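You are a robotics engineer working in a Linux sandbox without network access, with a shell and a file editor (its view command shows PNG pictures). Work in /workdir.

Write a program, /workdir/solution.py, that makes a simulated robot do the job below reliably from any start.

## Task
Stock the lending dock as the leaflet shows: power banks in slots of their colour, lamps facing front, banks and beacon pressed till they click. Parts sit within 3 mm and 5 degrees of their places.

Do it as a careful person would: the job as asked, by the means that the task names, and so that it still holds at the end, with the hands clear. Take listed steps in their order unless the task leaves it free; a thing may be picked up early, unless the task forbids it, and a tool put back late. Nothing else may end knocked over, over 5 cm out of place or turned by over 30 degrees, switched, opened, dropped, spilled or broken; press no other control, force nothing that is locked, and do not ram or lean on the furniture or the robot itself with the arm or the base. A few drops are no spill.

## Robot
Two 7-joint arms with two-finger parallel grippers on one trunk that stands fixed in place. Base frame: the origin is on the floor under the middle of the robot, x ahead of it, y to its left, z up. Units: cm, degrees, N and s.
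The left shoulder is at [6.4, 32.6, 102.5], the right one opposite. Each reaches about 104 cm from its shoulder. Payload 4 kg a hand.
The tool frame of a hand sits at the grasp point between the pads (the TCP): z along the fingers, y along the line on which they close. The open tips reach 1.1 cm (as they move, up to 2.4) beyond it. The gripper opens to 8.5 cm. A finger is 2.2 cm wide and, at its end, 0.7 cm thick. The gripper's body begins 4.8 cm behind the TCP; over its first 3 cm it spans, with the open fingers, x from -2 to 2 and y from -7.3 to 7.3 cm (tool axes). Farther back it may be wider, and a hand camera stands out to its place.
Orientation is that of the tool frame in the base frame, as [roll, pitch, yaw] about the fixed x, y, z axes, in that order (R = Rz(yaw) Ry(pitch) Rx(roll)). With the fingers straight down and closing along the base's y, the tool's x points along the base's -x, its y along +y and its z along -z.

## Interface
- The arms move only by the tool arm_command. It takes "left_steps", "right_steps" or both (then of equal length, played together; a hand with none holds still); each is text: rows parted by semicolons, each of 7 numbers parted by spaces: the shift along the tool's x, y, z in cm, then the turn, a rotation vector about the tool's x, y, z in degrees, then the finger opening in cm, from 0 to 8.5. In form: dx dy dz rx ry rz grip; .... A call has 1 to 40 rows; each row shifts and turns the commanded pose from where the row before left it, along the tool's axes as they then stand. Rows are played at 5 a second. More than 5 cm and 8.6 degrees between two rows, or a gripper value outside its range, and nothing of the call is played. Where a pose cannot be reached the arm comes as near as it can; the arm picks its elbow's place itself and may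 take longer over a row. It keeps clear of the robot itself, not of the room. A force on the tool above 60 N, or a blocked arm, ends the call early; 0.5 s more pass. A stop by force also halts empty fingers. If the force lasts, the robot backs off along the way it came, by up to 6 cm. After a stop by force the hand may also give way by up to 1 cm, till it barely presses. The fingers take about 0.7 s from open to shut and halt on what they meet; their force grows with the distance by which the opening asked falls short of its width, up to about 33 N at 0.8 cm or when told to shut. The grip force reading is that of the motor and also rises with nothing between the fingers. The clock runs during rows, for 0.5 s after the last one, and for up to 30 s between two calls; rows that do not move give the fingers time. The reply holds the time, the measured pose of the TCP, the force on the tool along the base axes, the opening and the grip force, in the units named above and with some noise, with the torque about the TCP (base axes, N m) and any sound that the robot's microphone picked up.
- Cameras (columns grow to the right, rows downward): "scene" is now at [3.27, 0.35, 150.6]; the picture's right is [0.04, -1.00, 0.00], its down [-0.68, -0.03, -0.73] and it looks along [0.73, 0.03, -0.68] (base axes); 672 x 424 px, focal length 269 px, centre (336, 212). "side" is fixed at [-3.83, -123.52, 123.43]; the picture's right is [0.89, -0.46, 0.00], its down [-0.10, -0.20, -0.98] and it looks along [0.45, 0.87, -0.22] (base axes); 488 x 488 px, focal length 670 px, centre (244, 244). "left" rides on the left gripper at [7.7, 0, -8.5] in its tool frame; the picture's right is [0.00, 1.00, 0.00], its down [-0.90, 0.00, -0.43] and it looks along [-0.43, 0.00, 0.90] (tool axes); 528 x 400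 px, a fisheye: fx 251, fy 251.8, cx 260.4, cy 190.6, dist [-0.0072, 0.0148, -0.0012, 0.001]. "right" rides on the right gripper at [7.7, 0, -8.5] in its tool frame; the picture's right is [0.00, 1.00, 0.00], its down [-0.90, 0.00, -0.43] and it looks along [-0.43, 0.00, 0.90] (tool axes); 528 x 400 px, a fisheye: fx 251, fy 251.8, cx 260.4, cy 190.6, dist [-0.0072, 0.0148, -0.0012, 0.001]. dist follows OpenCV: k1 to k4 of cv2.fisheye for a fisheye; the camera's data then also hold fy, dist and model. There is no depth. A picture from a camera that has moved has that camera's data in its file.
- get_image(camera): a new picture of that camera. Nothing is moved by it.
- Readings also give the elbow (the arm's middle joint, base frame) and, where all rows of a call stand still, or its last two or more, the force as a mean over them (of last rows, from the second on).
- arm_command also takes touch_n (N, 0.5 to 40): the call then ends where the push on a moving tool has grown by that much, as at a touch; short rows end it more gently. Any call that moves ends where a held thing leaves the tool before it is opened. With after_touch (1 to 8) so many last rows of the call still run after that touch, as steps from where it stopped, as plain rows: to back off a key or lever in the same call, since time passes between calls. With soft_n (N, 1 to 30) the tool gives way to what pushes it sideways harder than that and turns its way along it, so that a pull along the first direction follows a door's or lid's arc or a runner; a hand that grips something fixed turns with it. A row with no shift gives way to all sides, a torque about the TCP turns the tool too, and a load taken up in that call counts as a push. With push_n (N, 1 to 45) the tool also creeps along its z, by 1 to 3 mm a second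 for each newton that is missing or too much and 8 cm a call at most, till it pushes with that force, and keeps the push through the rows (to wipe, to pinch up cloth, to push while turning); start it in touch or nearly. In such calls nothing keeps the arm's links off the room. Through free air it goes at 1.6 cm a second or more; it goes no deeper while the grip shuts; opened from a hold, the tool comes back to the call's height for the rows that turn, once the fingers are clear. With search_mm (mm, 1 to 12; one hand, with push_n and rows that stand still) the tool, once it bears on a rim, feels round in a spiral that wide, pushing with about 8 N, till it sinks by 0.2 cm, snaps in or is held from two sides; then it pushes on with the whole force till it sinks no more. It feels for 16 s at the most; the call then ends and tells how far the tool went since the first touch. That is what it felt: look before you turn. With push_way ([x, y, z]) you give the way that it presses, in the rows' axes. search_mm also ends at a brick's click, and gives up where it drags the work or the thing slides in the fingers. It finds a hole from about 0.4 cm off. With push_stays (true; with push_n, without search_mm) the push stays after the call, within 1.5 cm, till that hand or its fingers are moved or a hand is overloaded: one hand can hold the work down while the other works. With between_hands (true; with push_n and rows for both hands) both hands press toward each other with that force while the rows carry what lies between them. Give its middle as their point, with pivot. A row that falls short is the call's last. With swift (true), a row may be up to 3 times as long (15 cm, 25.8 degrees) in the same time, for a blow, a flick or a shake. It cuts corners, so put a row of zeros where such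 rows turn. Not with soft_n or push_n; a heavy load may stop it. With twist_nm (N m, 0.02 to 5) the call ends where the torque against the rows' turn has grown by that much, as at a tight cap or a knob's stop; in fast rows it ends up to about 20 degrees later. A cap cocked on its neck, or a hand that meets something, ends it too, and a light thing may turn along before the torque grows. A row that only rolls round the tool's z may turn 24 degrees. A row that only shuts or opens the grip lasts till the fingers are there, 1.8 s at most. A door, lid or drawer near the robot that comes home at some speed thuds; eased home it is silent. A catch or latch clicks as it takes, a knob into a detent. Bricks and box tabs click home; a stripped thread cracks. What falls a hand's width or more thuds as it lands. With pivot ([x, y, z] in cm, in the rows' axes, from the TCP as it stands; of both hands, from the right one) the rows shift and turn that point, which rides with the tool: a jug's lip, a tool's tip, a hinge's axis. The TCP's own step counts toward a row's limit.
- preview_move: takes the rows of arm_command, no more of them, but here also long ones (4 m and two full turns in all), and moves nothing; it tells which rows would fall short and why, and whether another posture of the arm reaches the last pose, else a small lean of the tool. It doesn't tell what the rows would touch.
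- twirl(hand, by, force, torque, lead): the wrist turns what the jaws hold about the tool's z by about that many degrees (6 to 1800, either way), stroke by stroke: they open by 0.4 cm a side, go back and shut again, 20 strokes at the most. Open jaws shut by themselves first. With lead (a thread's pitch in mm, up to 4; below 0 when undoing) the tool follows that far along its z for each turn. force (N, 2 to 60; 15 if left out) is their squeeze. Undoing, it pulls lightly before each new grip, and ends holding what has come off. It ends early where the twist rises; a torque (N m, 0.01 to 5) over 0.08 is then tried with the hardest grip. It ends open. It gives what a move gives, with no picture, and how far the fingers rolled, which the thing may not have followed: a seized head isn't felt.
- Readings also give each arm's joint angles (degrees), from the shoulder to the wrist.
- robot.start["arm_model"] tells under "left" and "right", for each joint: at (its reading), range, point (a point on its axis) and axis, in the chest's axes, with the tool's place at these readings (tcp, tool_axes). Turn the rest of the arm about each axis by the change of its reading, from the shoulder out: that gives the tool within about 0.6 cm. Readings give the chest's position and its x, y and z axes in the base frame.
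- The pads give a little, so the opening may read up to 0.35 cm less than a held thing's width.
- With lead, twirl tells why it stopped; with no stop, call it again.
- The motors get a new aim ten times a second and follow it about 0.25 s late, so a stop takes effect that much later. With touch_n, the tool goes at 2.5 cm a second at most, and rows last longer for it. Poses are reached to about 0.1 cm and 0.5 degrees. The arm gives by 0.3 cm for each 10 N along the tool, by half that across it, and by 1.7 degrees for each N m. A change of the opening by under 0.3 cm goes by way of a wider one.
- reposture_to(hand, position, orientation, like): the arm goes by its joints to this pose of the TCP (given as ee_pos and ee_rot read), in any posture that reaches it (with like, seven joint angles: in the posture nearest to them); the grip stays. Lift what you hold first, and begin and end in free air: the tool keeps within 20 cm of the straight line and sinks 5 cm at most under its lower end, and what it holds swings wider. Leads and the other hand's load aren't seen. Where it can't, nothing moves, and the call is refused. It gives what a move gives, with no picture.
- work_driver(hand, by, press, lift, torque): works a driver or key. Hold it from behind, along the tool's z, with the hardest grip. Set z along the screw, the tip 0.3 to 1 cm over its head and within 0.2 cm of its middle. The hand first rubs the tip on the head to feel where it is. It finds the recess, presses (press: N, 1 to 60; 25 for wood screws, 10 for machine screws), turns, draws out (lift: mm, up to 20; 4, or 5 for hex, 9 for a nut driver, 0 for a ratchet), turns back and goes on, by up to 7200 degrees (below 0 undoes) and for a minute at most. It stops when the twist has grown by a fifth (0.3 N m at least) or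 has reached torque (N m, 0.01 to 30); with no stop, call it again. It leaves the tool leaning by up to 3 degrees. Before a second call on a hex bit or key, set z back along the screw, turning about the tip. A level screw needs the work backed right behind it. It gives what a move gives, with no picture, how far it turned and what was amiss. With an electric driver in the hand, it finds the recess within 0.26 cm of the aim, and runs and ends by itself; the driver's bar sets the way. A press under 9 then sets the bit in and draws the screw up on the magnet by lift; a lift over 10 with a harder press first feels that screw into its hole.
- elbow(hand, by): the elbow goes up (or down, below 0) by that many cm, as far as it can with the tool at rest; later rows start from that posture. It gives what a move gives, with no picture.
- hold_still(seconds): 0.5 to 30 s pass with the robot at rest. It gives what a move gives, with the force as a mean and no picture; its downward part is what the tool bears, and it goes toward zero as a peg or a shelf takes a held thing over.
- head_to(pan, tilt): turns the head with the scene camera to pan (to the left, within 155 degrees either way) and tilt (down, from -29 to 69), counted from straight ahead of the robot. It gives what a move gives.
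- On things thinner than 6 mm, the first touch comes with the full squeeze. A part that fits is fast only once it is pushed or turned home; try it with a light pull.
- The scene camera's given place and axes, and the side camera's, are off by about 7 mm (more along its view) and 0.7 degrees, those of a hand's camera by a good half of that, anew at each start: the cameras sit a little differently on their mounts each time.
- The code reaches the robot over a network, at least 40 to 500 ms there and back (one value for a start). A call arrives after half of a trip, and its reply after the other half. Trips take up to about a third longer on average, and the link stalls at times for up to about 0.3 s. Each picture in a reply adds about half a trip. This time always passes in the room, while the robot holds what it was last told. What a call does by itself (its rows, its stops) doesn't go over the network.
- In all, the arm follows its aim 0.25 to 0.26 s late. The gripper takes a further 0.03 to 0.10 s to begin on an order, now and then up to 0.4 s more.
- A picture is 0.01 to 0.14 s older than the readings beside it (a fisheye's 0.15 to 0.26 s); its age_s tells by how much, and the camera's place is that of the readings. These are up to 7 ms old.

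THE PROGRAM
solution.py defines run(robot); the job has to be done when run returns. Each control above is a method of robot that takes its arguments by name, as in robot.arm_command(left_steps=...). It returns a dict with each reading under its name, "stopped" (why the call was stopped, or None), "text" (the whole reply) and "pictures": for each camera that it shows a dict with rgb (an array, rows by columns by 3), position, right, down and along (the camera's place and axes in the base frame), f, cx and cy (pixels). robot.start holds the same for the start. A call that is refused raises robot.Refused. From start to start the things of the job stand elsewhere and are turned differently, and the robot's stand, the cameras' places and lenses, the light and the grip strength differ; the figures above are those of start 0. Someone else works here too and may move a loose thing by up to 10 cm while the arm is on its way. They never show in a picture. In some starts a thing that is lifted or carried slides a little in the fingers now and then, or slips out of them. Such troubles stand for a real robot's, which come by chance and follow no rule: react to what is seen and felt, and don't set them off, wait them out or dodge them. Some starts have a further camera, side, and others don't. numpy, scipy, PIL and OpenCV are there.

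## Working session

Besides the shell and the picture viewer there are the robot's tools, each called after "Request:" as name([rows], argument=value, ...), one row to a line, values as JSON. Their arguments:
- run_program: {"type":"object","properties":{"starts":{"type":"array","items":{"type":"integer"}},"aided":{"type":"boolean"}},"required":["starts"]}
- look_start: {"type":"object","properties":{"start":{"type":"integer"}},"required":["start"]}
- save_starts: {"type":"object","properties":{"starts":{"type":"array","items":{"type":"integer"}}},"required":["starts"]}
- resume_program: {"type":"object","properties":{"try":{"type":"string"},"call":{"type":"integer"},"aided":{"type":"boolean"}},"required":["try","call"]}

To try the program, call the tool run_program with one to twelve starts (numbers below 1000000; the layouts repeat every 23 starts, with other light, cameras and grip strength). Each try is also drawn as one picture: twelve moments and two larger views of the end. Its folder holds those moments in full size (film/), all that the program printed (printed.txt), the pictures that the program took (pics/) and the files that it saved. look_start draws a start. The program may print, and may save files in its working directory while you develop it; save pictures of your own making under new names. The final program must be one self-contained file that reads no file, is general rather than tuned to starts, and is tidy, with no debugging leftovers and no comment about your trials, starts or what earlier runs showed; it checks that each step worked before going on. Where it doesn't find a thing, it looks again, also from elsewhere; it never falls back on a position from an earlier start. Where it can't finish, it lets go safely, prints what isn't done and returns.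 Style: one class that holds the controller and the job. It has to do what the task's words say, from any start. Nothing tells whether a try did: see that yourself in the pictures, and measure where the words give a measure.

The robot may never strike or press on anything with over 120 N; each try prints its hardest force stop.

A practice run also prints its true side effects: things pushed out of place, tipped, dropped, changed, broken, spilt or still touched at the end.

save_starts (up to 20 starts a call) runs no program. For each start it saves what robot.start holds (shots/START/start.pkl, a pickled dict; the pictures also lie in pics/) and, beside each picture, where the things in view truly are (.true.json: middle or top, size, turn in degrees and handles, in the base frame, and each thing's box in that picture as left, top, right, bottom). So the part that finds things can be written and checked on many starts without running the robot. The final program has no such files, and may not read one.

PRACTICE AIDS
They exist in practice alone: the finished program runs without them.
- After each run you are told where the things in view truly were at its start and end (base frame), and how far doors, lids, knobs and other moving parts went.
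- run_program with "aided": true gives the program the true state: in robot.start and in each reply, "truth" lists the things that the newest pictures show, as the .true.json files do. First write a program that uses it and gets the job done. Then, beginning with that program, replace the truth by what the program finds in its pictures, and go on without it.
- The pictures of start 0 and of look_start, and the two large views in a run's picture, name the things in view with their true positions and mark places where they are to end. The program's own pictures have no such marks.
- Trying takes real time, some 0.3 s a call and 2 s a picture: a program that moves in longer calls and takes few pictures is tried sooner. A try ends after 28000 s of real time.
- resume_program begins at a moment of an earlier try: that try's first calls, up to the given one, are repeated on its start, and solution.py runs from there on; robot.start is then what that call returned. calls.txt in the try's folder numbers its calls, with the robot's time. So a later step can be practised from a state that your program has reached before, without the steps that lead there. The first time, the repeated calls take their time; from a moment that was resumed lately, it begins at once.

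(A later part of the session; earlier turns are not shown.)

```bash
cd /workdir; cat runs/005*/printed.txt | grep -v '^right_\|^chest\|^head' | cut -c1-700
```

```text
go right [ 43 -35 108] -> [ 42.96 -34.95 107.8 ] rot err [ 0.1 -0.1  0. ] F [0.7, 0.0, -0.1] open 8.5 [-35.0, 11.3, -38.8, 90.7, 7.0, 80.5, 175.6] None [] 2.1
go left [59.7 27.8 95. ] -> [59.45 27.78 95.01] rot err [-0.18  0.13 -0.2 ] F [-1.0, 0.0, -0.1] open 8.52 [-14.2, 40.4, -37.0, 74.1, 23.8, 73.3, 165.2] None [] 4.2
raw 0 0 0 0 0 0 8.5 {} [59.45, 27.77, 95.06] [-179.8, 0.0, 171.8] [-0.6, 0.2, 0.8] [0.2, 0.34, 0.05] 8.52 0.0 None 5.4
raw 0 0 0 0 0 0 8.5 {} [59.45, 27.77, 95.05] [-179.8, -0.1, 171.8] [0.1, -0.7, 1.4] [0.1, 0.07, 0.19] 8.52 0.0 None 6.5
raw 0 0 0 0 0 0 8.5 {} [59.45, 27.77, 95.05] [-179.8, 0.0, 171.8] [-0.5, -0.1, -1.5] [-0.06, 0.01, -0.12] 8.52 0.1 None 7.8
raw 0.05 0 0 0 0 0 8.5 {} [59.45, 27.77, 95.05] [-179.8, -0.1, 171.8] [-0.1, 0.9, 0.1] None 8.52 0.1 None 8.9
raw 0.05 0 0 0 0 0 8.5 {} [59.42, 27.9, 94.95] [-179.8, -0.1, 171.8] [-0.2, -0.7, 0.1] None 8.52 0.1 None 10.0
raw 0.05 0 0 0 0 0 8.5 {} [59.54, 27.86, 94.96] [-179.8, -0.1, 171.8] [-0.5, 0.1, 0.3] None 8.52 0.1 None 11.2
raw -0.05 0 0 0 0 0 8.5 {} [59.54, 27.86, 94.96] [-179.8, 0.0, 171.8] [0.1, -0.5, 0.3] None 8.52 0.1 None 12.4
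raw -0.05 0 0 0 0 0 8.5 {} [59.54, 27.86, 94.96] [-179.8, -0.1, 171.8] [0.2, -0.3, -0.1] None 8.52 0.0 None 13.7
raw -0.05 0 0 0 0 0 8.5 {} [59.64, 27.85, 94.94] [-179.8, -0.1, 171.8] [-0.4, -0.4, -0.7] None 8.52 0.1 None 14.9
raw 0 0.05 0 0 0 0 8.5 {} [59.64, 27.86, 94.94] [-179.8, 0.0, 171.8] [0.2, -0.3, -1.1] None 8.52 0.1 None 16.1
raw 0 0.05 0 0 0 0 8.5 {} [59.72, 27.98, 94.94] [-179.8, -0.1, 171.8] [-0.3, 0.5, 0.0] None 8.52 0.0 None 17.3
raw 0 -0.05 0 0 0 0 8.5 {} [59.74, 27.84, 95.06] [-179.8, 0.0, 171.8] [-0.5, -0.8, -0.4] None 8.52 0.1 None 18.4
raw 0 -0.05 0 0 0 0 8.5 {} [59.74, 27.86, 95.06] [-179.8, 0.0, 171.8] [-0.4, -1.1, 0.2] None 8.52 0.0 None 19.6
raw 0 0 1 0 0 0 8.5 {} [59.77, 27.72, 93.94] [-179.8, 0.0, 171.8] [0.4, -1.0, 0.6] None 8.52 0.1 None 20.8
raw 0 0 1 0 0 0 8.5 {} [59.68, 27.7, 92.97] [-179.8, -0.1, 171.8] [-0.9, -0.5, -0.2] None 8.52 0.0 None 21.9
raw 0 0 -1 0 0 0 8.5 {} [59.7, 27.72, 93.92] [-179.8, 0.0, 171.8] [0.9, -0.4, -0.5] None 8.52 0.0 None 23.1
raw 0 0 -1 0 0 0 8.5 {} [59.61, 27.68, 94.97] [-179.8, 0.0, 171.8] [-0.2, -0.5, 0.0] None 8.52 0.2 None 24.3
{'stopped': None, 'text': 'left hand would fall short: row 1, 2 (row 1: joint 6, 7 at its end (1 is at the shoulder); short by 0.1 cm and 48.0 degrees; another posture of the arm reaches the last pose)', 'left hand would fall short': 'row 1, 2 (row 1: joint 6, 7 at its end (1 is at the shoulder); short by 0.1 cm and 48.0 degrees; another posture of the arm reaches the last pose)', 'truth': [{'name': 'dock sign', 'centre': [71.2, 26.3, 80.3], 'size': [12.0, 0.6, 10.0], 'yaw': -98.0, 'tilt': 0, 'foot_top_z': [75.3, 85.3]}, {'name': 'red power bank', 'centre': [59.5, -23.9, 80.2], 'size': [6.0, 1.7, 10.8], 'yaw': -106.0, 'tilt': 0, 'foot_top_z': [74.8, 85.6]}, {'name': 'teal power bank',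 'centr
go left [59.7 27.8 88. ] -> [59.8  27.99 88.03] rot err [ 0.3  -0.04  0.3 ] F [0.2, -0.1, -0.5] open 8.52 [-13.5, 44.8, -34.9, 79.7, 27.1, 64.0, 162.2] None [] 26.3
go left [59.7 27.8 88. ] -> [59.62 27.76 87.95] rot err [-0.13 -0.18 -0.2 ] F [0.0, -0.3, -0.4] open 8.52 [-13.8, 44.7, -35.3, 80.3, 26.9, 63.4, 162.5] None [] 27.6
raw 0 0 1.6 0 0 0 8.5; 0 0 1.6 0 0 0 8.5 {} [59.69, 27.7, 84.87] [-179.9, 0.1, 171.8] [-0.3, -0.5, -0.3] None 8.52 0.1 None 29.7
go left [59.7 27.8 84.6] -> [59.71 27.81 84.59] rot err [-0.11 -0.08 -0.2 ] F [-0.1, -0.8, -0.5] open 8.52 [-13.4, 47.2, -34.2, 82.3, 28.6, 59.1, 161.3] None [] 31.1
raw 0 0 0 0 0 0 0 {} [59.72, 27.81, 84.61] [-179.9, 0.1, 172.2] [0.1, -0.3, 0.1] [0.01, 0.09, -0.04] 6.0 34.4 None 33.9
clock: 33.9
left_ee_pos: [59.72, 27.81, 84.61]
left_ee_rot: [-179.9, 0.1, 172.2]
left_wrist_force: [0.1, -0.3, 0.1]
left_mean force: [0.01, 0.09, -0.04]
left_wrist_torque: [-0.02, -0.01, -0.01]
left_opening: 6.0
left_finger_force: 34.4
left_joint angles: [-13.4, 47.2, -34.1, 82.3, 28.5, 59.1, 161.0]
left_elbow: [35.56, 40.79, 131.19]
left joints allow a turn about the tool's z of: [30.0, -360.0]
[{'name': 'dock sign', 'centre': [71.2, 26.3, 80.3], 'size': [12.0, 0.6, 10.0], 'yaw': -98.0, 'tilt': 0, 'foot_top_z': [75.3, 85.3]}, {'name': 'red power bank', 'centre': [59.5, -23.9, 80.2], 'size': [6.0, 1.7, 10.8], 'yaw': -106.0, 'tilt': 0, 'foot_top_z': [74.8, 85.6]}, {'name': 'teal power bank', 'centre': [65.3, 27.1, 80.2], 'size': [6.0, 1.7, 10.8], 'yaw': -98.0, 'tilt': 0, 'foot_top_z': [74.8, 85.6]}, {'name': 'yellow power bank', 'centre': [54.1, 28.6, 80.2], 'size': [6.0, 1.7, 10.8], 'yaw': 82.0, 'tilt': 0, 'foot_top_z': [74.8, 85.6]}, {'name': 'yellow power bank', 'centre': [64.8, -25.5, 80.2], 'size': [6.0, 1.7, 10.8], 'yaw': -106.0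, 'tilt': 0, 'foot_top_z': [74.8, 85.6]}, {'name':
raw 0 0 -1 0 0 0 0;0 0 -1 0 0 0 0;0 0 -2 0 0 0 0;0 0 -2 0 0 0 0; {} [59.69, 28.05, 93.69] [-179.8, -0.2, 172.2] [-0.1, 0.6, -2.0] None 6.0 33.9 None 36.5
clock: 36.5
left_ee_pos: [59.69, 28.05, 93.69]
left_ee_rot: [-179.8, -0.2, 172.2]
left_wrist_force: [-0.1, 0.6, -2.0]
left_wrist_torque: [0.0, -0.03, 0.04]
left_opening: 6.0
left_finger_force: 33.9
left_joint angles: [-14.6, 41.6, -37.3, 74.8, 24.7, 71.9, 164.5]
left_elbow: [32.38, 40.81, 133.97]
left joints allow a turn about the tool's z of: [30.0, -360.0]
go left [60.7  0.  92.5] -> [60.67 -0.17 92.19] rot err [-0.1 -0.4 -0.3] F [-0.3, -0.2, -1.5] open 6.0 [20.1, 54.7, -32.0, 48.4, 26.1, 82.0, 136.6] None [] 39.9
go left [60.7  0.  91.5] -> [6.070e+01 8.000e-02 9.151e+01] rot err [0.1 0.3 0.3] F [0.7, -0.1, -0.5] open 6.0 [20.0, 55.5, -31.9, 47.9, 25.9, 82.3, 136.5] None [] 41.2
go left [60.7  0.  91.5] -> [ 6.071e+01 -4.000e-02  9.154e+01] rot err [ 0.1 -0.2 -0.2] F [-0.3, -0.1, -0.7] open 6.0 [20.0, 55.2, -31.8, 48.6, 26.2, 81.6, 136.6] None [] 42.7
[{'name': 'red power bank', 'centre': [59.5, -23.9, 80.2], 'size': [6.0, 1.7, 10.8], 'yaw': -106.0, 'tilt': 0, 'foot_top_z': [74.8, 85.6]}, {'name': 'red power bank', 'centre': [60.7, 0.0, 87.1], 'size': [6.0, 1.7, 10.8], 'yaw': -90.0, 'tilt': 0, 'foot_top_z': [81.7, 92.5]}]
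go right [ 45 -12  90] -> [ 44.9  -11.87  89.85] rot err [-0.13  0.15  0.1 ] F [0.0, -0.2, -0.3] open 8.5 [14.3, 20.3, -3.9, 143.4, 30.3, -29.5, 170.1] None [] 47.2
raw 0 0 0.25 0 0 0 0;0 0 0.25 0 0 0 0;0 0 0 0 0 0 0;0 0 0 0 0 0  {'touch_n': 25} [60.69, -0.15, 91.03] [179.9, 0.2, 179.8] [-0.1, 0.0, -0.1] [0.02, 0.17, -1.36] 6.0 33.9 None 49.7
["left joints allow a turn about the tool's z of: [40.0, -340.0]"]
raw 0 0 0.25 0 0 0 0;0 0 0.25 0 0 0 0;0 0 0 0 0 0 0;0 0 0 0 0 0  {'touch_n': 25} [60.68, -0.05, 90.5] [179.9, 0.2, 179.8] [-0.2, 0.7, -0.8] [0.18, -0.03, -1.13] 6.0 34.3 None 51.5
["left joints allow a turn about the tool's z of: [40.0, -340.0]"]
raw 0 0 0.25 0 0 0 0;0 0 0.25 0 0 0 0;0 0 0 0 0 0 0;0 0 0 0 0 0  {'touch_n': 25} [60.68, -0.07, 90.02] [179.9, 0.2, 179.8] [-1.0, 0.4, -0.9] [0.03, 0.15, -1.13] 6.0 35.0 None 53.3
["left joints allow a turn about the tool's z of: [40.0, -340.0]"]
raw 0 0 0.25 0 0 0 0;0 0 0.25 0 0 0 0;0 0 0 0 0 0 0;0 0 0 0 0 0  {'touch_n': 25} [60.7, -0.11, 89.57] [179.9, 0.2, 179.8] [0.2, -0.4, -0.4] [0.02, 0.13, -1.4] 6.0 34.5 None 55.1
["left joints allow a turn about the tool's z of: [40.0, -340.0]"]
raw 0 0 0.25 0 0 0 0;0 0 0.25 0 0 0 0;0 0 0 0 0 0 0;0 0 0 0 0 0  {'touch_n': 25} [60.72, -0.07, 88.97] [179.9, 0.2, 179.8] [0.5, -0.4, -2.0] [-0.23, 0.12, -1.21] 6.0 34.9 None 56.9
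["left joints allow a turn about the tool's z of: [50.0, -340.0]"]
raw 0 0 0.25 0 0 0 0;0 0 0.25 0 0 0 0;0 0 0 0 0 0 0;0 0 0 0 0 0  {'touch_n': 25} [60.73, -0.11, 88.51] [179.9, 0.2, 179.8] [0.2, -0.3, -1.6] [0.24, -0.04, -1.47] 6.0 34.3 None 58.6
["left joints allow a turn about the tool's z of: [50.0, -340.0]"]
raw 0 0 0.25 0 0 0 0;0 0 0.25 0 0 0 0;0 0 0 0 0 0 0;0 0 0 0 0 0  {'touch_n': 25} [60.74, -0.11, 87.99] [179.9, 0.2, 179.8] [-0.3, 0.2, -1.1] [0.03, 0.02, -1.56] 6.0 34.9 None 60.4
["left joints allow a turn about the tool's z of: [50.0, -340.0]"]
raw 0 0 0.25 0 0 0 0;0 0 0.25 0 0 0 0;0 0 0 0 0 0 0;0 0 0 0 0 0  {'touch_n': 25} [60.75, -0.09, 87.44] [179.9, 0.1, 179.8] [-0.8, 0.1, -1.2] [-0.15, 0.39, -1.68] 6.0 34.2 None 62.2
["left joints allow a turn about the tool's z of: [50.0, -340.0]"]
raw 0 0 0.25 0 0 0 0;0 0 0.25 0 0 0 0;0 0 0 0 0 0 0;0 0 0 0 0 0  {'touch_n': 25} [60.77, -0.08, 86.91] [179.9, -0.1, 179.8] [-2.2, -0.4, -1.5] [-1.73, -0.31, -1.05] 6.0 34.7 None 64.0
["left joints allow a turn about the tool's z of: [50.0, -340.0]"]
raw 0 0 0.25 0 0 0 0;0 0 0.25 0 0 0 0;0 0 0 0 0 0 0;0 0 0 0 0 0  {'touch_n': 25} [60.73, -0.08, 86.47] [179.9, 0.1, 179.8] [-0.4, -0.4, -1.0] [-0.54, -0.37, -1.48] 6.0 34.1 None 65.8
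["left joints allow a turn about the tool's z of: [50.0, -350.0]"]
raw 0 0 0.25 0 0 0 0;0 0 0.25 0 0 0 0;0 0 0 0 0 0 0;0 0 0 0 0 0  {'touch_n': 25} [60.76, -0.08, 86.02] [179.8, 0.1, 179.8] [0.0, 0.4, -1.0] [-0.53, 0.44, -1.46] 6.0 34.3 None 67.5
["left joints allow a turn about the tool's z of: [50.0, -350.0]"]
raw 0 0 0.25 0 0 0 0;0 0 0.25 0 0 0 0;0 0 0 0 0 0 0;0 0 0 0 0 0  {'touch_n': 25} [60.76, -0.11, 85.57] [179.6, 0.1, 179.9] [-0.6, 2.2, 0.0] [-1.19, 2.35, -0.5] 6.0 34.4 None 69.4
["left joints allow a turn about the tool's z of: [50.0, -350.0]"]
raw 0 0 0.25 0 0 0 0;0 0 0.25 0 0 0 0;0 0 0 0 0 0 0;0 0 0 0 0 0  {'touch_n': 25} [60.69, -0.02, 85.25] [180.0, 0.1, 179.9] [-5.0, 5.2, 2.6] [-4.53, 4.98, 3.22] 6.0 34.6 None 71.2
["left joints allow a turn about the tool's z of: [50.0, -350.0]", 'heard: snap']
raw 0 0 0.25 0 0 0 0;0 0 0.25 0 0 0 0;0 0 0 0 0 0 0;0 0 0 0 0 0  {'touch_n': 25} [60.69, -0.02, 85.25] [180.0, 0.1, 179.9] [-7.7, 7.3, 9.6] [-7.26, 6.98, 9.11] 6.0 35.0 None 73.0
["left joints allow a turn about the tool's z of: [50.0, -350.0]"]
raw 0 0 0.25 0 0 0 0;0 0 0.25 0 0 0 0;0 0 0 0 0 0 0;0 0 0 0 0 0  {'touch_n': 25} [60.69, -0.02, 85.24] [180.0, 0.1, 179.9] [-9.1, 8.2, 17.1] [-8.57, 7.38, 15.85] 6.0 34.9 None 74.7
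["left joints allow a turn about the tool's z of: [50.0, -350.0]"]
raw 0 0 0.25 0 0 0 0;0 0 0.25 0 0 0 0;0 0 0 0 0 0 0;0 0 0 0 0 0  {'touch_n': 25} [60.69, -0.02, 85.24] [-180.0, 0.3, 179.9] [-10.2, 7.2, 23.1] [-10.16, 7.68, 23.46] 6.0 34.4 None 76.6
["left joints allow a turn about the tool's z of: [50.0, -350.0]"]
clock: 76.6
left_ee_pos: [60.69, -0.02, 85.24]
left_ee_rot: [-180.0, 0.3, 179.9]
left_wrist_force: [-10.2, 7.2, 23.1]
left_mean force: [-10.16, 7.68, 23.46]
left_wrist_torque: [0.08, 0.34, 0.06]
left_opening: 6.0
left_finger_force: 34.4
left_joint angles: [19.3, 58.2, -31.0, 54.5, 27.4, 73.1, 134.8]
left_elbow: [39.95, 21.71, 124.94]
left joints allow a turn about the tool's z of: [50.0, -350.0]
[{'name': 'red power bank', 'centre': [59.5, -23.9, 80.2], 'size': [6.0, 1.7, 10.8], 'yaw': -106.0, 'tilt': 0, 'foot_top_z': [74.8, 85.6]}, {'name': 'red power bank', 'centre': [60.7, 0.0, 80.8], 'size': [6.0, 1.7, 10.8], 'yaw': -90.0, 'tilt': 0, 'foot_top_z': [75.4, 86.2]}]
raw 0 0 0 0 0 0 6.8 {} [60.69, -0.02, 85.25] [-179.9, 0.3, 179.9] [-0.2, -0.3, 0.4] [-0.42, -0.1, -0.1] 6.82 0.0 None 80.1
raw 0 0 -3 0 0 0 6.8;0 0 -3 0 0 0 6.8 {} [60.3, 0.03, 89.52] [179.7, 0.0, 179.8] [-0.4, 0.6, -0.1] None 6.82 0.0 None 82.4
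[{'name': 'red power bank', 'centre': [59.5, -23.9, 80.2], 'size': [6.0, 1.7, 10.8], 'yaw': -106.0, 'tilt': 0, 'foot_top_z': [74.8, 85.6]}, {'name': 'red power bank', 'centre': [60.7, 0.0, 80.8], 'size': [6.0, 1.7, 10.8], 'yaw': -90.0, 'tilt': 0, 'foot_top_z': [75.4, 86.2]}]
```

```bash
cd /workdir; cat > w/mont.py <<'EOF'
import cv2,glob,numpy as np,sys
def mont(fs,cols=3,out='/workdir/w/a.png',gain=1.3,scale=1):
    ims=[]
    for f in fs:
        im=cv2.imread(f)
        if 'left' in f.split('/')[-1] or 'right' in f.split('/')[-1]: im=im[::-1,::-1]
        im=np.clip(cv2.resize(im,(528,400))*gain,0,255).astype('u1')
        cv2.putText(im,f.split('/')[-1][:-4],(4,14),0,0.5,(0,255,255),1)
        ims.append(im)
    while len(ims)%cols: ims.append(ims[0]*0)
    m=np.vstack([np.hstack(ims[i:i+cols]) for i in range(0,len(ims),cols)])
    cv2.imwrite(out,cv2.resize(m,None,fx=scale,fy=scale,interpolation=cv2.INTER_AREA))
if __name__=='__main__':
    fs=sorted(glob.glob(sys.argv[1]+'/pics/*.png'))
    fs=[f for f in fs if not f.split('/')[-1].startswith('000')]
    a=int(sys.argv[2]) if len(sys.argv)>2 else 0
    b=int(sys.argv[3]) if len(sys.argv)>3 else a+9
    print(len(fs)); mont(fs[a:b])
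EOF
python3 w/mont.py runs/005_start3
```

```text
10
```

View /workdir/w/a.png

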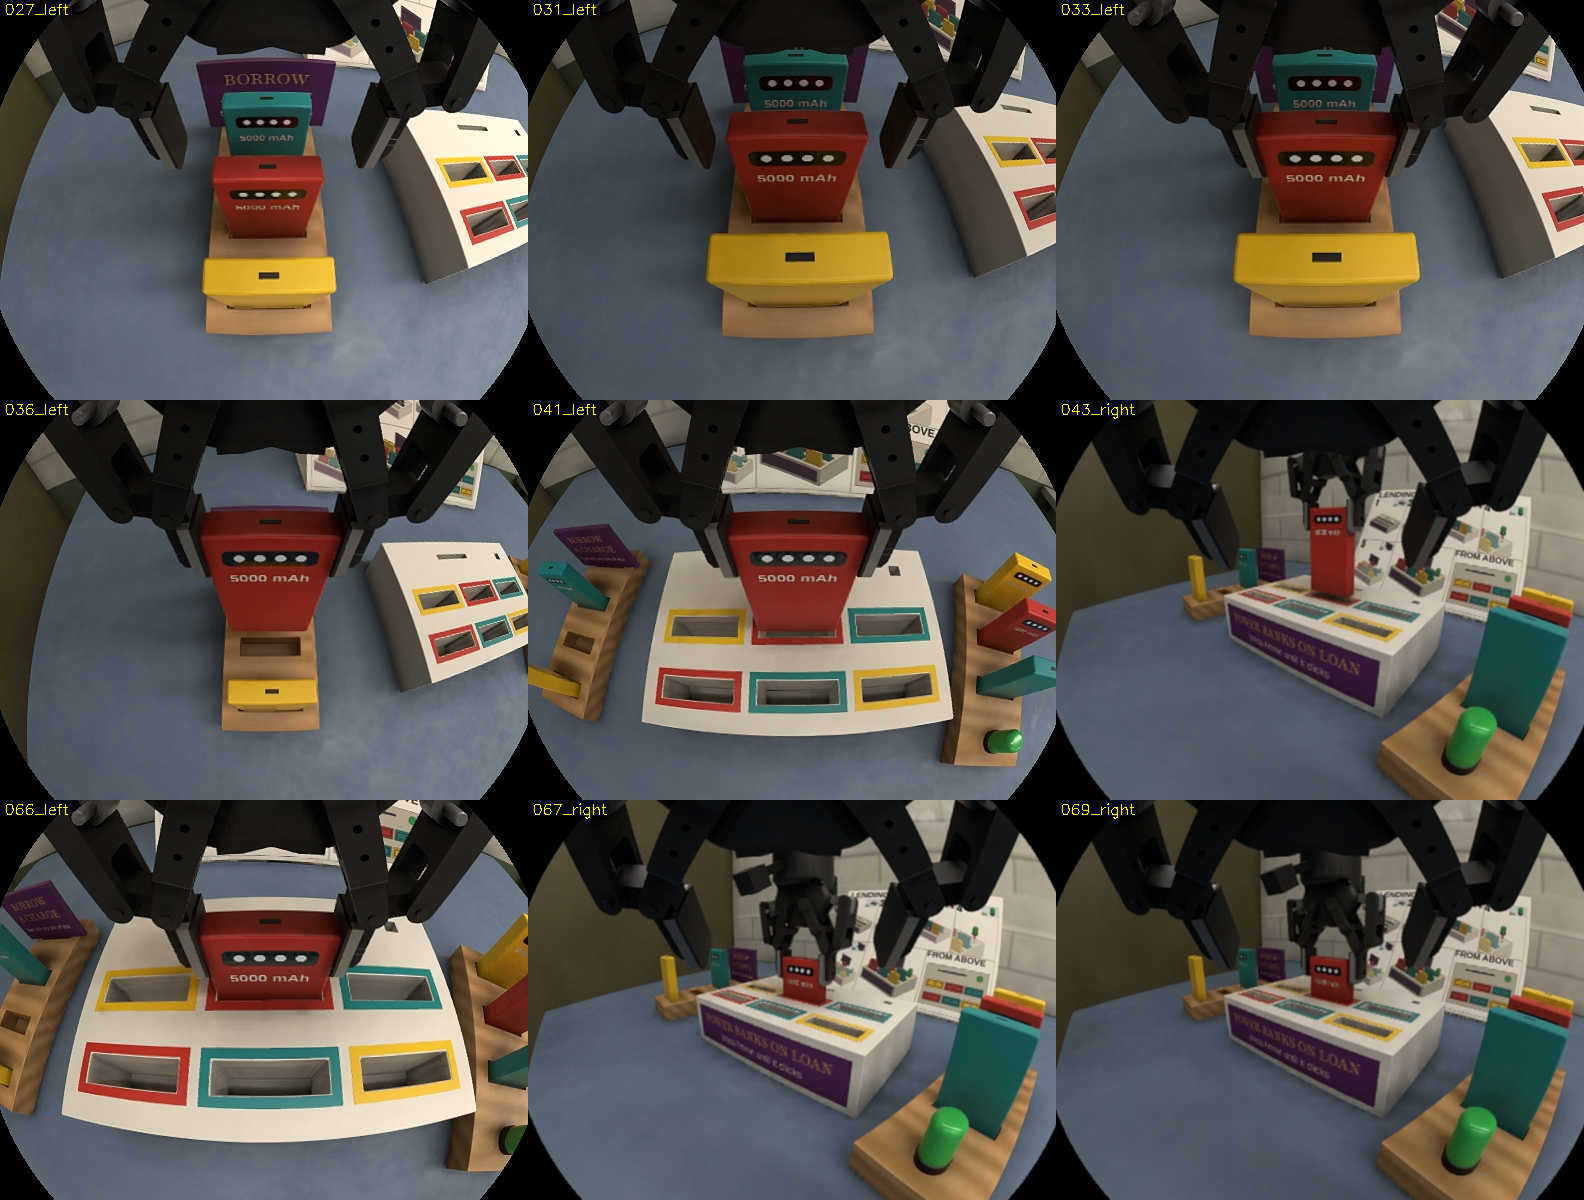

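```bash
cd /workdir; cat > w/aided.py <<'EOF'
import itertools, pickle
from types import SimpleNamespace
import numpy as np
from scipy.spatial.transform import Rotation

HANDS = ('left', 'right')
UP = np.array([0., 0., 1.])
DOWN = np.diag([-1., 1., -1.])

def turn(axis, degrees):
    return Rotation.from_euler(axis, degrees, degrees=True).as_matrix()
def rotvec(R):
    return Rotation.from_matrix(R).as_rotvec(degrees=True)
def from_rotvec(v):
    return Rotation.from_rotvec(v, degrees=True).as_matrix()
def frame(p=(0, 0, 0), R=np.eye(3)):
    T = np.eye(4); T[:3, :3] = R; T[:3, 3] = p
    return T
def shifted(T, d):
    return frame(T[:3, 3] + d, T[:3, :3])
def unit(v):
    return v / np.linalg.norm(v)
def wrap(a):
    return (a + 180) % 360 - 180
inv = np.linalg.inv

class Job:
    def __init__(self, robot):
        self.robot = robot
        self.now = robot.start
        self.aim = {h: self.tool(h) for h in HANDS}
        self.grip = {h: 8.5 for h in HANDS}
        self.heard = ''
        self.arm = {}
        for h in HANDS:
            m = robot.start['arm_model'][h]
            pt = np.array(m['point']) + robot.start['chest position']
            tcp = np.array(m['tcp']) + robot.start['chest position']
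            ax = np.array(m['axis']); R = self.tool(h)[:3, :3]
            wrist = pt[5]
            bend = unit(np.cross(wrist - pt[3], R[:, 2]))
            self.arm[h] = SimpleNamespace(shoulder=np.array([pt[0][0], pt[0][1], pt[1][2]]), upper=np.linalg.norm(pt[3] - pt[1]),
                fore=np.linalg.norm(wrist - pt[3]), hand=np.linalg.norm(tcp - wrist),
                roll0=m['at'][6] + np.degrees(np.arctan2(bend @ R[:, 1], bend @ R[:, 0])))
            print(h, self.arm[h], m['at'])

    def tool(self, hand):
        return frame(self.now[hand + '_ee_pos'], turn('xyz', self.now[hand + '_ee_rot']))

    def posture(self, hand, T):
        arm = self.arm[hand]; R = T[:3, :3]
        wrist = T[:3, 3] - arm.hand * R[:, 2]
        span = np.linalg.norm(wrist - arm.shoulder); line = (wrist - arm.shoulder) / span
        slack = arm.upper + arm.fore - span
        along = min((arm.upper ** 2 - arm.fore ** 2 + span ** 2) / (2 * span), arm.upper)
        out = np.array([0, 0.5 * np.sign(arm.shoulder[1]), 1.])
        elbow = arm.shoulder + along * line + np.sqrt(arm.upper ** 2 - along ** 2) * unit(out - (out @ line) * line)
        fore = unit(wrist - elbow); bend = np.cross(fore, R[:, 2])
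        return slack, np.degrees(np.arccos(fore @ R[:, 2])), wrap(arm.roll0 - np.degrees(np.arctan2(bend @ R[:, 1], bend @ R[:, 0])))

    def way(self, hand, start, goal, roll, step):
        z0, z1 = start[:3, 2], goal[:3, 2]
        axis = np.cross(z0, z1)
        swing = axis / (np.linalg.norm(axis) + 1e-12) * np.degrees(np.arctan2(np.linalg.norm(axis), z0 @ z1))
        rest = (from_rotvec(swing) @ start[:3, :3]).T @ goal[:3, :3]
        twist = np.degrees(np.arctan2(rest[1, 0], rest[0, 0]))
        if abs(twist) > 5 or np.linalg.norm(goal[:3,3]-start[:3,3]) > 15:
            wanted = self.posture(hand, goal)[2] - roll
            twist = wanted + wrap(twist - wanted)
        d = goal[:3, 3] - start[:3, 3]
        n = int(np.ceil(max(1, 1.5 * np.linalg.norm(d) / step, 1.5 * np.hypot(twist, np.linalg.norm(swing)) / 8.4)))
        s = np.arange(1, n + 1) / n; s = s * s * (3 - 2 * s)
        return [frame(start[:3, 3] + k * d, from_rotvec(k * swing) @ start[:3, :3] @ turn('z', k * twist)) for k in s]

    def rows(self, start, poses, grip):
        out = []
        for T in poses:
            D = inv(start) @ T; start = T
            out.append(' '.join(f'{v:.4f}' for v in (*D[:3, 3], *rotvec(D[:3, :3]), grip)))
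        return '; '.join(out)

    def play(self, hand, poses, **options):
        for i in range(0, len(poses), 40):
            some = poses[i:i + 40]
            self.now = self.robot.arm_command(**{hand + '_steps': self.rows(self.aim[hand], some, self.grip[hand])}, **options)
            self.aim[hand] = some[-1]
            odd = [l for l in self.now['text'].split('\n') if not l.startswith(('left_', 'right_', 'chest', 'head ', 'clock', 'left joints', 'right joints'))]
            if odd: print('   !', self.now['clock'], hand, odd, self.now[hand + '_ee_pos'], self.now[hand + '_wrist_force'], self.now[hand + '_opening'])
            self.heard += self.now.get('heard', '') or ''
            if self.now['stopped']:
                self.aim[hand] = self.tool(hand)
                return False
        return True

    def move(self, hand, goal, step=4.5, rest=0, **options):
        poses = self.way(hand, self.aim[hand], goal, self.now[hand + '_joint angles'][6], step)
        ok = self.play(hand, poses + [goal] * rest, **options)
        e = self.tool(hand)[:3, 3] - goal[:3, 3]; a = np.linalg.norm(rotvec(self.tool(hand)[:3, :3] @ goal[:3, :3].T))
        if ok and (np.linalg.norm(e) > 0.4 or a > 1): print('   off', np.round(e, 2), round(a, 1), self.now[hand + '_joint angles'])
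        return ok

    def settle(self, hand, goal, tol=0.05, tries=6):
        for i in range(tries):
            T = self.tool(hand)
            e = goal[:3, 3] - T[:3, 3]; a = rotvec(goal[:3, :3] @ T[:3, :3].T)
            if np.linalg.norm(e[:2]) < tol and abs(e[2]) < 0.2 and np.linalg.norm(a) < 0.4: break
            aim = self.aim[hand]
            self.move(hand, frame(aim[:3, 3] + 0.7 * e, from_rotvec(0.5 * a) @ aim[:3, :3]))
        print('   settle', i, np.round(goal[:3, 3] - self.tool(hand)[:3, 3], 2))

    def fingers(self, hand, opening):
        self.grip[hand] = opening
        self.play(hand, [self.aim[hand]])

    def truth(self, cam='scene'):
        r = self.robot.get_image(camera=cam)
        self.n = getattr(self, 'n', 0) + 1
        pickle.dump((r, self.now), open(f'shot_{self.n:03d}.pkl', 'wb'))
        return r['truth']

    def grasps(self, kind):
        if kind == 'dock':
            for tilt in range(-75, 76, 5):
                side = np.clip(-tilt / 15, -5, 5) if abs(tilt) > 30 else 0
                for spin in (90, -90):
                    G = frame((0, side, 4.3), turn('x', tilt) @ turn('z', spin) @ DOWN)
                    if G[2, 0] > -0.2: yield abs(tilt), G
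        else:
            for tilt in range(-30, 31, 5):
                for spin in (0, 180):
                    G = frame((0, 0, 1.6 if kind == 'ready' else 4.2), turn('y', -tilt) @ turn('z', spin) @ DOWN)
                    if G[2, 0] > (-0.1 if kind == 'ready' else -0.3): yield abs(tilt) - 3 * G[2, 0], G

    def plan(self, kind, at, seat):
        best = []
        half = {'dock': 5, 'ready': 2.7}.get(kind, 5.4)
        high = 87.2 + half
        for hand in HANDS:
            for cost, G in self.grasps(kind):
                for T in (at, seat):
                    for z in (T[2, 3], high if kind != 'dock' or T is seat else T[2, 3] + 4):
                        slack, bend, roll = self.posture(hand, shifted(T, UP * (z - T[2, 3])) @ G)
                        cost += 1000 * (slack < 0.8) + 8 * max(0, 3.5 - slack) + 3 * max(0, bend - 105) + max(0, 35 - bend) + 2 * max(0, abs(roll) - 150)
                cost += 0.3 * abs(at[1, 3] - self.arm[hand].shoulder[1])
                best.append((cost, hand, G))
        return min(best, key=lambda b: b[0])

    def park(self, hand):
        s = 1 if hand == 'left' else -1
        if self.aim[hand][2, 3] < 96: self.move(hand, shifted(self.aim[hand], UP * (96 - self.aim[hand][2, 3])))
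        self.move(hand, frame((45, 38 * s, 102), turn('z', 180) @ DOWN))

    def run(self):
        for h in HANDS: self.park(h)
        th = self.truth('scene') + self.truth('left') + self.truth('right')
        th = list({(t['name'], tuple(t['centre'])): t for t in th}.values())
        pose = lambda t: frame(t['centre'], turn('z', t['yaw'] + 90))
        dock = [pose(t) for t in th if t['name'] == 'lending dock']
        dock = dock[0] if dock else frame((65.5, 5, 77.5))
        parts = [t for t in th if any(k in t['name'] for k in ('bank', 'sign', 'beacon'))]
        order = [('teal', 0.2, -8, 3.3), ('red', 0.2, 0, 3.3), ('yellow', 0.2, 8, 3.3), ('yellow', -5.2, -8, 3.3), ('teal', -5.2, 0, 3.3), ('red', -5.2, 8, 3.3), ('ready', 5.8, -9.5, 4.8), ('dock', 6, 2, 6.5)]
        last = None
        for n, (kind, *xyz) in enumerate(order):
            seat = dock @ frame(xyz)
            cands = [t for t in parts if t['name'].startswith(kind)]
            t = (min if n in (0, 1, 3) else max)(cands, key=lambda t: t['centre'][1]); parts.remove(t)
            at = pose(t); half = t['size'][2] / 2
            cost, hand, G = self.plan(kind, at, seat)
            print(self.now['clock'], t['name'], hand, round(cost), 'tool z', np.round(G[:3, 2], 2), 'cam', np.round(G[:3, 0], 2))
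            if last and last != hand: self.park(last)
            last = hand
            def show(tag):
                T = self.tool(hand) @ inv(G)
                c = [u for u in self.truth(hand) if u['name'] == t['name']]
                u = min(c, key=lambda u: np.linalg.norm(u['centre'] - T[:3, 3])) if c else None
                if u is None: print('  ', tag, 'not seen'); return
                err = np.linalg.norm(u['centre'] - T[:3, 3])
                print('  ', 'SLID' if err > 0.15 or u['tilt'] > 1 else '', tag, u['centre'], u['yaw'], u['tilt'], 'exp', np.round(T[:3, 3], 2), self.now[hand + '_opening'], self.now[hand + '_joint angles'], np.round(self.posture(hand, self.tool(hand))))
                return u
            self.grip[hand] = 8.5 if kind != 'dock' else 4
            self.move(hand, shifted(at @ G, UP * (93 - (at @ G)[2, 3])))
            c = [u for u in self.truth(hand) if u['name'] == t['name']]
            u = min(c, key=lambda u: np.linalg.norm(u['centre'] - at[:3, 3]))
            if np.linalg.norm(u['centre'] - at[:3, 3]) > 0.15:
                print('   MOVED', t, u); at = pose(u)
                self.move(hand, shifted(at @ G, UP * (93 - (at @ G)[2, 3])))
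            self.move(hand, at @ G, step=2, touch_n=8)
            self.settle(hand, at @ G, 0.1)
            self.fingers(hand, 0)
            G = inv(at) @ self.tool(hand)
            self.move(hand, shifted(self.aim[hand], 3.5 * UP), step=1.5)
            high = 87.2 + half
            self.move(hand, shifted(at, UP * (high - at[2, 3])) @ G, step=3)
            show('lifted')
            if self.now[hand + '_opening'] < 0.3: print('   LOST'); self.truth(); continue
            self.move(hand, shifted(seat, UP * (high - seat[2, 3])) @ G, step=3)
            if self.now[hand + '_opening'] < 0.3: show('LOST'); self.truth(); continue
            above = shifted(seat, UP * (81.4 + half - seat[2, 3]))
            self.move(hand, above @ G, step=2, touch_n=5)
            self.settle(hand, above @ G)
            u = show('above')
            if self.now[hand + '_opening'] < 0.3: print('   LOST'); self.truth(); continue
            self.heard = ''
            ok = self.move(hand, shifted(self.aim[hand], -1.0 * UP), step=0.4, touch_n=5)
            if not ok and self.tool(hand)[2, 3] > (above @ G)[2, 3] - 0.65:
                print('   SEARCH')
                self.play(hand, [self.aim[hand]] * 2, push_n=15, search_mm=5, push_way=list(-self.aim[hand][2, :3]))
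                self.aim[hand] = self.tool(hand)
            else:
                self.move(hand, shifted(self.aim[hand], UP * ((seat @ G)[2, 3] - 0.6 - self.aim[hand][2, 3])), step=0.7, touch_n=25, rest=2)
            print('   pressed', self.heard, self.now[hand + '_wrist_force'], np.round(self.tool(hand)[:3, 3] - (seat @ G)[:3, 3], 2))
            self.fingers(hand, t['size'][1 if kind == 'dock' else 0] + 0.7)
            print('   open', self.now[hand + '_wrist_force'], self.now[hand + '_opening'])
            self.move(hand, shifted(self.aim[hand], UP * (93 - self.aim[hand][2, 3])), step=2)
            c = [u for u in self.truth(hand) if u['name'] == t['name']]
            print('   end', [(u['centre'], u['yaw'], u['tilt']) for u in c if np.linalg.norm(u['centre'] - seat[:3, 3]) < 5], seat[:3, 3])
        self.park(last)

def run(robot):
    Job(robot).run()
EOF
cp w/aided.py solution.py
```

```text
(no output)
```

Request:
run_program(starts=[3], aided=true)

```text
start 3: the program ran to its end; ended at 362 s after 184 calls; force stops 0; side effects: none; picture: runs/006_start3/film.png
truly, at the start (base frame, cm): dock sign middle [71.2, 26.3, 80.3], turned -98.0 degrees; red power bank middle [59.5, -23.9, 80.2], turned -106.0 degrees; teal power bank middle [65.3, 27.1, 80.2], turned -98.0 degrees; yellow power bank middle [54.1, 28.6, 80.2], turned 82.0 degrees; yellow power bank middle [64.8, -25.5, 80.2], turned -106.0 degrees; red power bank middle [59.7, 27.8, 80.2], turned -98.0 degrees; teal power bank middle [54.0, -22.3, 80.2], turned 74.0 degrees; ready beacon middle [48.3, -20.6, 78.5], turned -106.0 degrees; returns rack middle [62.5, 27.5, 75.6], turned -98.0 degrees; returns rack middle [56.7, -23.1, 75.6], turned -106.0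 degrees; lending dock middle [60.5, 0.0, 77.5], turned -90.0 degrees
truly, at the end (base frame, cm): dock sign middle [66.5, 2.0, 84.2], turned -90.0 degrees; red power bank middle [59.5, -23.9, 80.2], turned -106.0 degrees; teal power bank middle [55.3, 0.0, 80.8], turned -90.0 degrees; yellow power bank middle [60.7, 8.0, 80.8], turned -90.0 degrees; yellow power bank middle [64.8, -25.5, 80.2], turned -106.0 degrees; red power bank middle [55.3, 8.0, 80.8], turned -90.0 degrees; teal power bank middle [54.0, -22.3, 80.2], turned 74.0 degrees; ready beacon middle [48.3, -20.6, 78.5], turned -106.0 degrees; returns rack middle [62.5, 27.5, 75.6], turned -98.0 degrees
16.8, 175.4]
   ! 293.3 right ['right hand out of reach, approached as far as the arm can: row 8 (row 8: joint 4, 6, 7 at its end (1 is at the shoulder); short by 0.3 cm and 3.0 degrees)'] [12.15, -12.35, 79.37] [-0.5, 0.5, -0.1] 8.53
   ! 294.4 right ['right hand out of reach, approached as far as the arm can: row 1 (row 1: joint 4, 6, 7 at its end (1 is at the shoulder); short by 0.3 cm and 7.0 degrees)'] [11.95, -12.39, 79.46] [1.0, 1.2, 0.4] 8.53
   off [-180.37   43.65   -7.52] 72.9 [43.8, 97.0, -118.8, 145.1, 65.5, 117.0, 175.5]
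   settle 5 [36.35 -8.21  0.64]
   off [-181.76   43.61   -7.78] 72.9 [45.6, 89.1, -120.7, 143.1, 59.9, 112.0, 174.1]
   ! 300.4 right ['right hand out of reach, approached as far as the arm can: row 6 (row 6: joint 4, 7 at its end (1 is at the shoulder); short by 0.8 cm and 0.0 degrees)'] [9.82, -13.48, 82.45] [0.4, 0.3, -0.2] 0.0
   ! 301.5 right ['right hand out of reach, approached as far as the arm can: row 1 (row 1: joint 4, 7 at its end (1 is at the shoulder); short by 2.7 cm and 1.0 degrees)'] [9.59, -13.5, 82.42] [-0.5, -0.4, -0.6] 0.0
   off [-12.15   0.35  -8.85] 4.4 [66.1, 79.7, -106.3, 138.8, 64.8, 97.2, 165.2]
   SLID lifted [48.3, -20.6, 78.5] -106.0 0 exp [ 36.66 -17.6   81.74] 0.0 [66.1, 79.7, -106.3, 138.8, 64.8, 97.2, 165.2] [47. 26. 12.]
   LOST
305.1 dock sign left 13 tool z [ 0.   -0.17 -0.98] cam [-0.   -0.98  0.17]
   off [-12.34   0.53  -8.81] 4.7 [64.3, 73.5, -113.2, 134.1, 56.1, 98.9, 169.2]
   ! 311.1 right ['right hand out of reach, approached as far as the arm can: row 11 (row 11: joint 6, 7 at its end (1 is at the shoulder); short by 0.6 cm and 4.0 degrees)'] [2.06, -13.29, 87.67] [0.4, 0.4, 0.3] 0.0
   ! 312.4 right ['right hand out of reach, approached as far as the arm can: row 1 (row 1: joint 6, 7 at its end (1 is at the shoulder); short by 0.8 cm and 8.0 degrees)'] [2.06, -13.28, 87.68] [0.4, 0.2, 0.3] 0.0
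   off [-42.94  24.72 -14.32] 37.4 [71.7, 87.5, -132.0, 137.6, 47.5, 117.4, 175.3]
   settle 3 [ 0.06  0.03 -0.02]
    lifted [71.4, 26.2, 92.1] -98.0 0 exp [71.48 26.25 92.09] 0.62 [-4.7, 57.4, -24.0, 32.4, 10.0, 92.4, 89.9] [ 3. 93. 89.]
   settle 5 [0.01 0.   0.05]
    above [66.4, 2.0, 86.3] -90.0 0 exp [66.5   2.   86.35] 0.62 [16.2, 56.8, -21.0, 44.1, 9.1, 76.1, 60.8] [ 5. 77. 59.]
   off [0.13 0.05 0.8 ] 0.3 [15.8, 57.5, -20.9, 46.8, 9.3, 72.6, 60.9]
   pressed  [-0.8, 0.0, 9.6] [0.01 0.01 0.2 ]
   open [-0.3, 0.4, -0.2] 1.25
   end [([66.5, 2.0, 84.2], -90.0, 0)] [66.5  2.  84. ]
```

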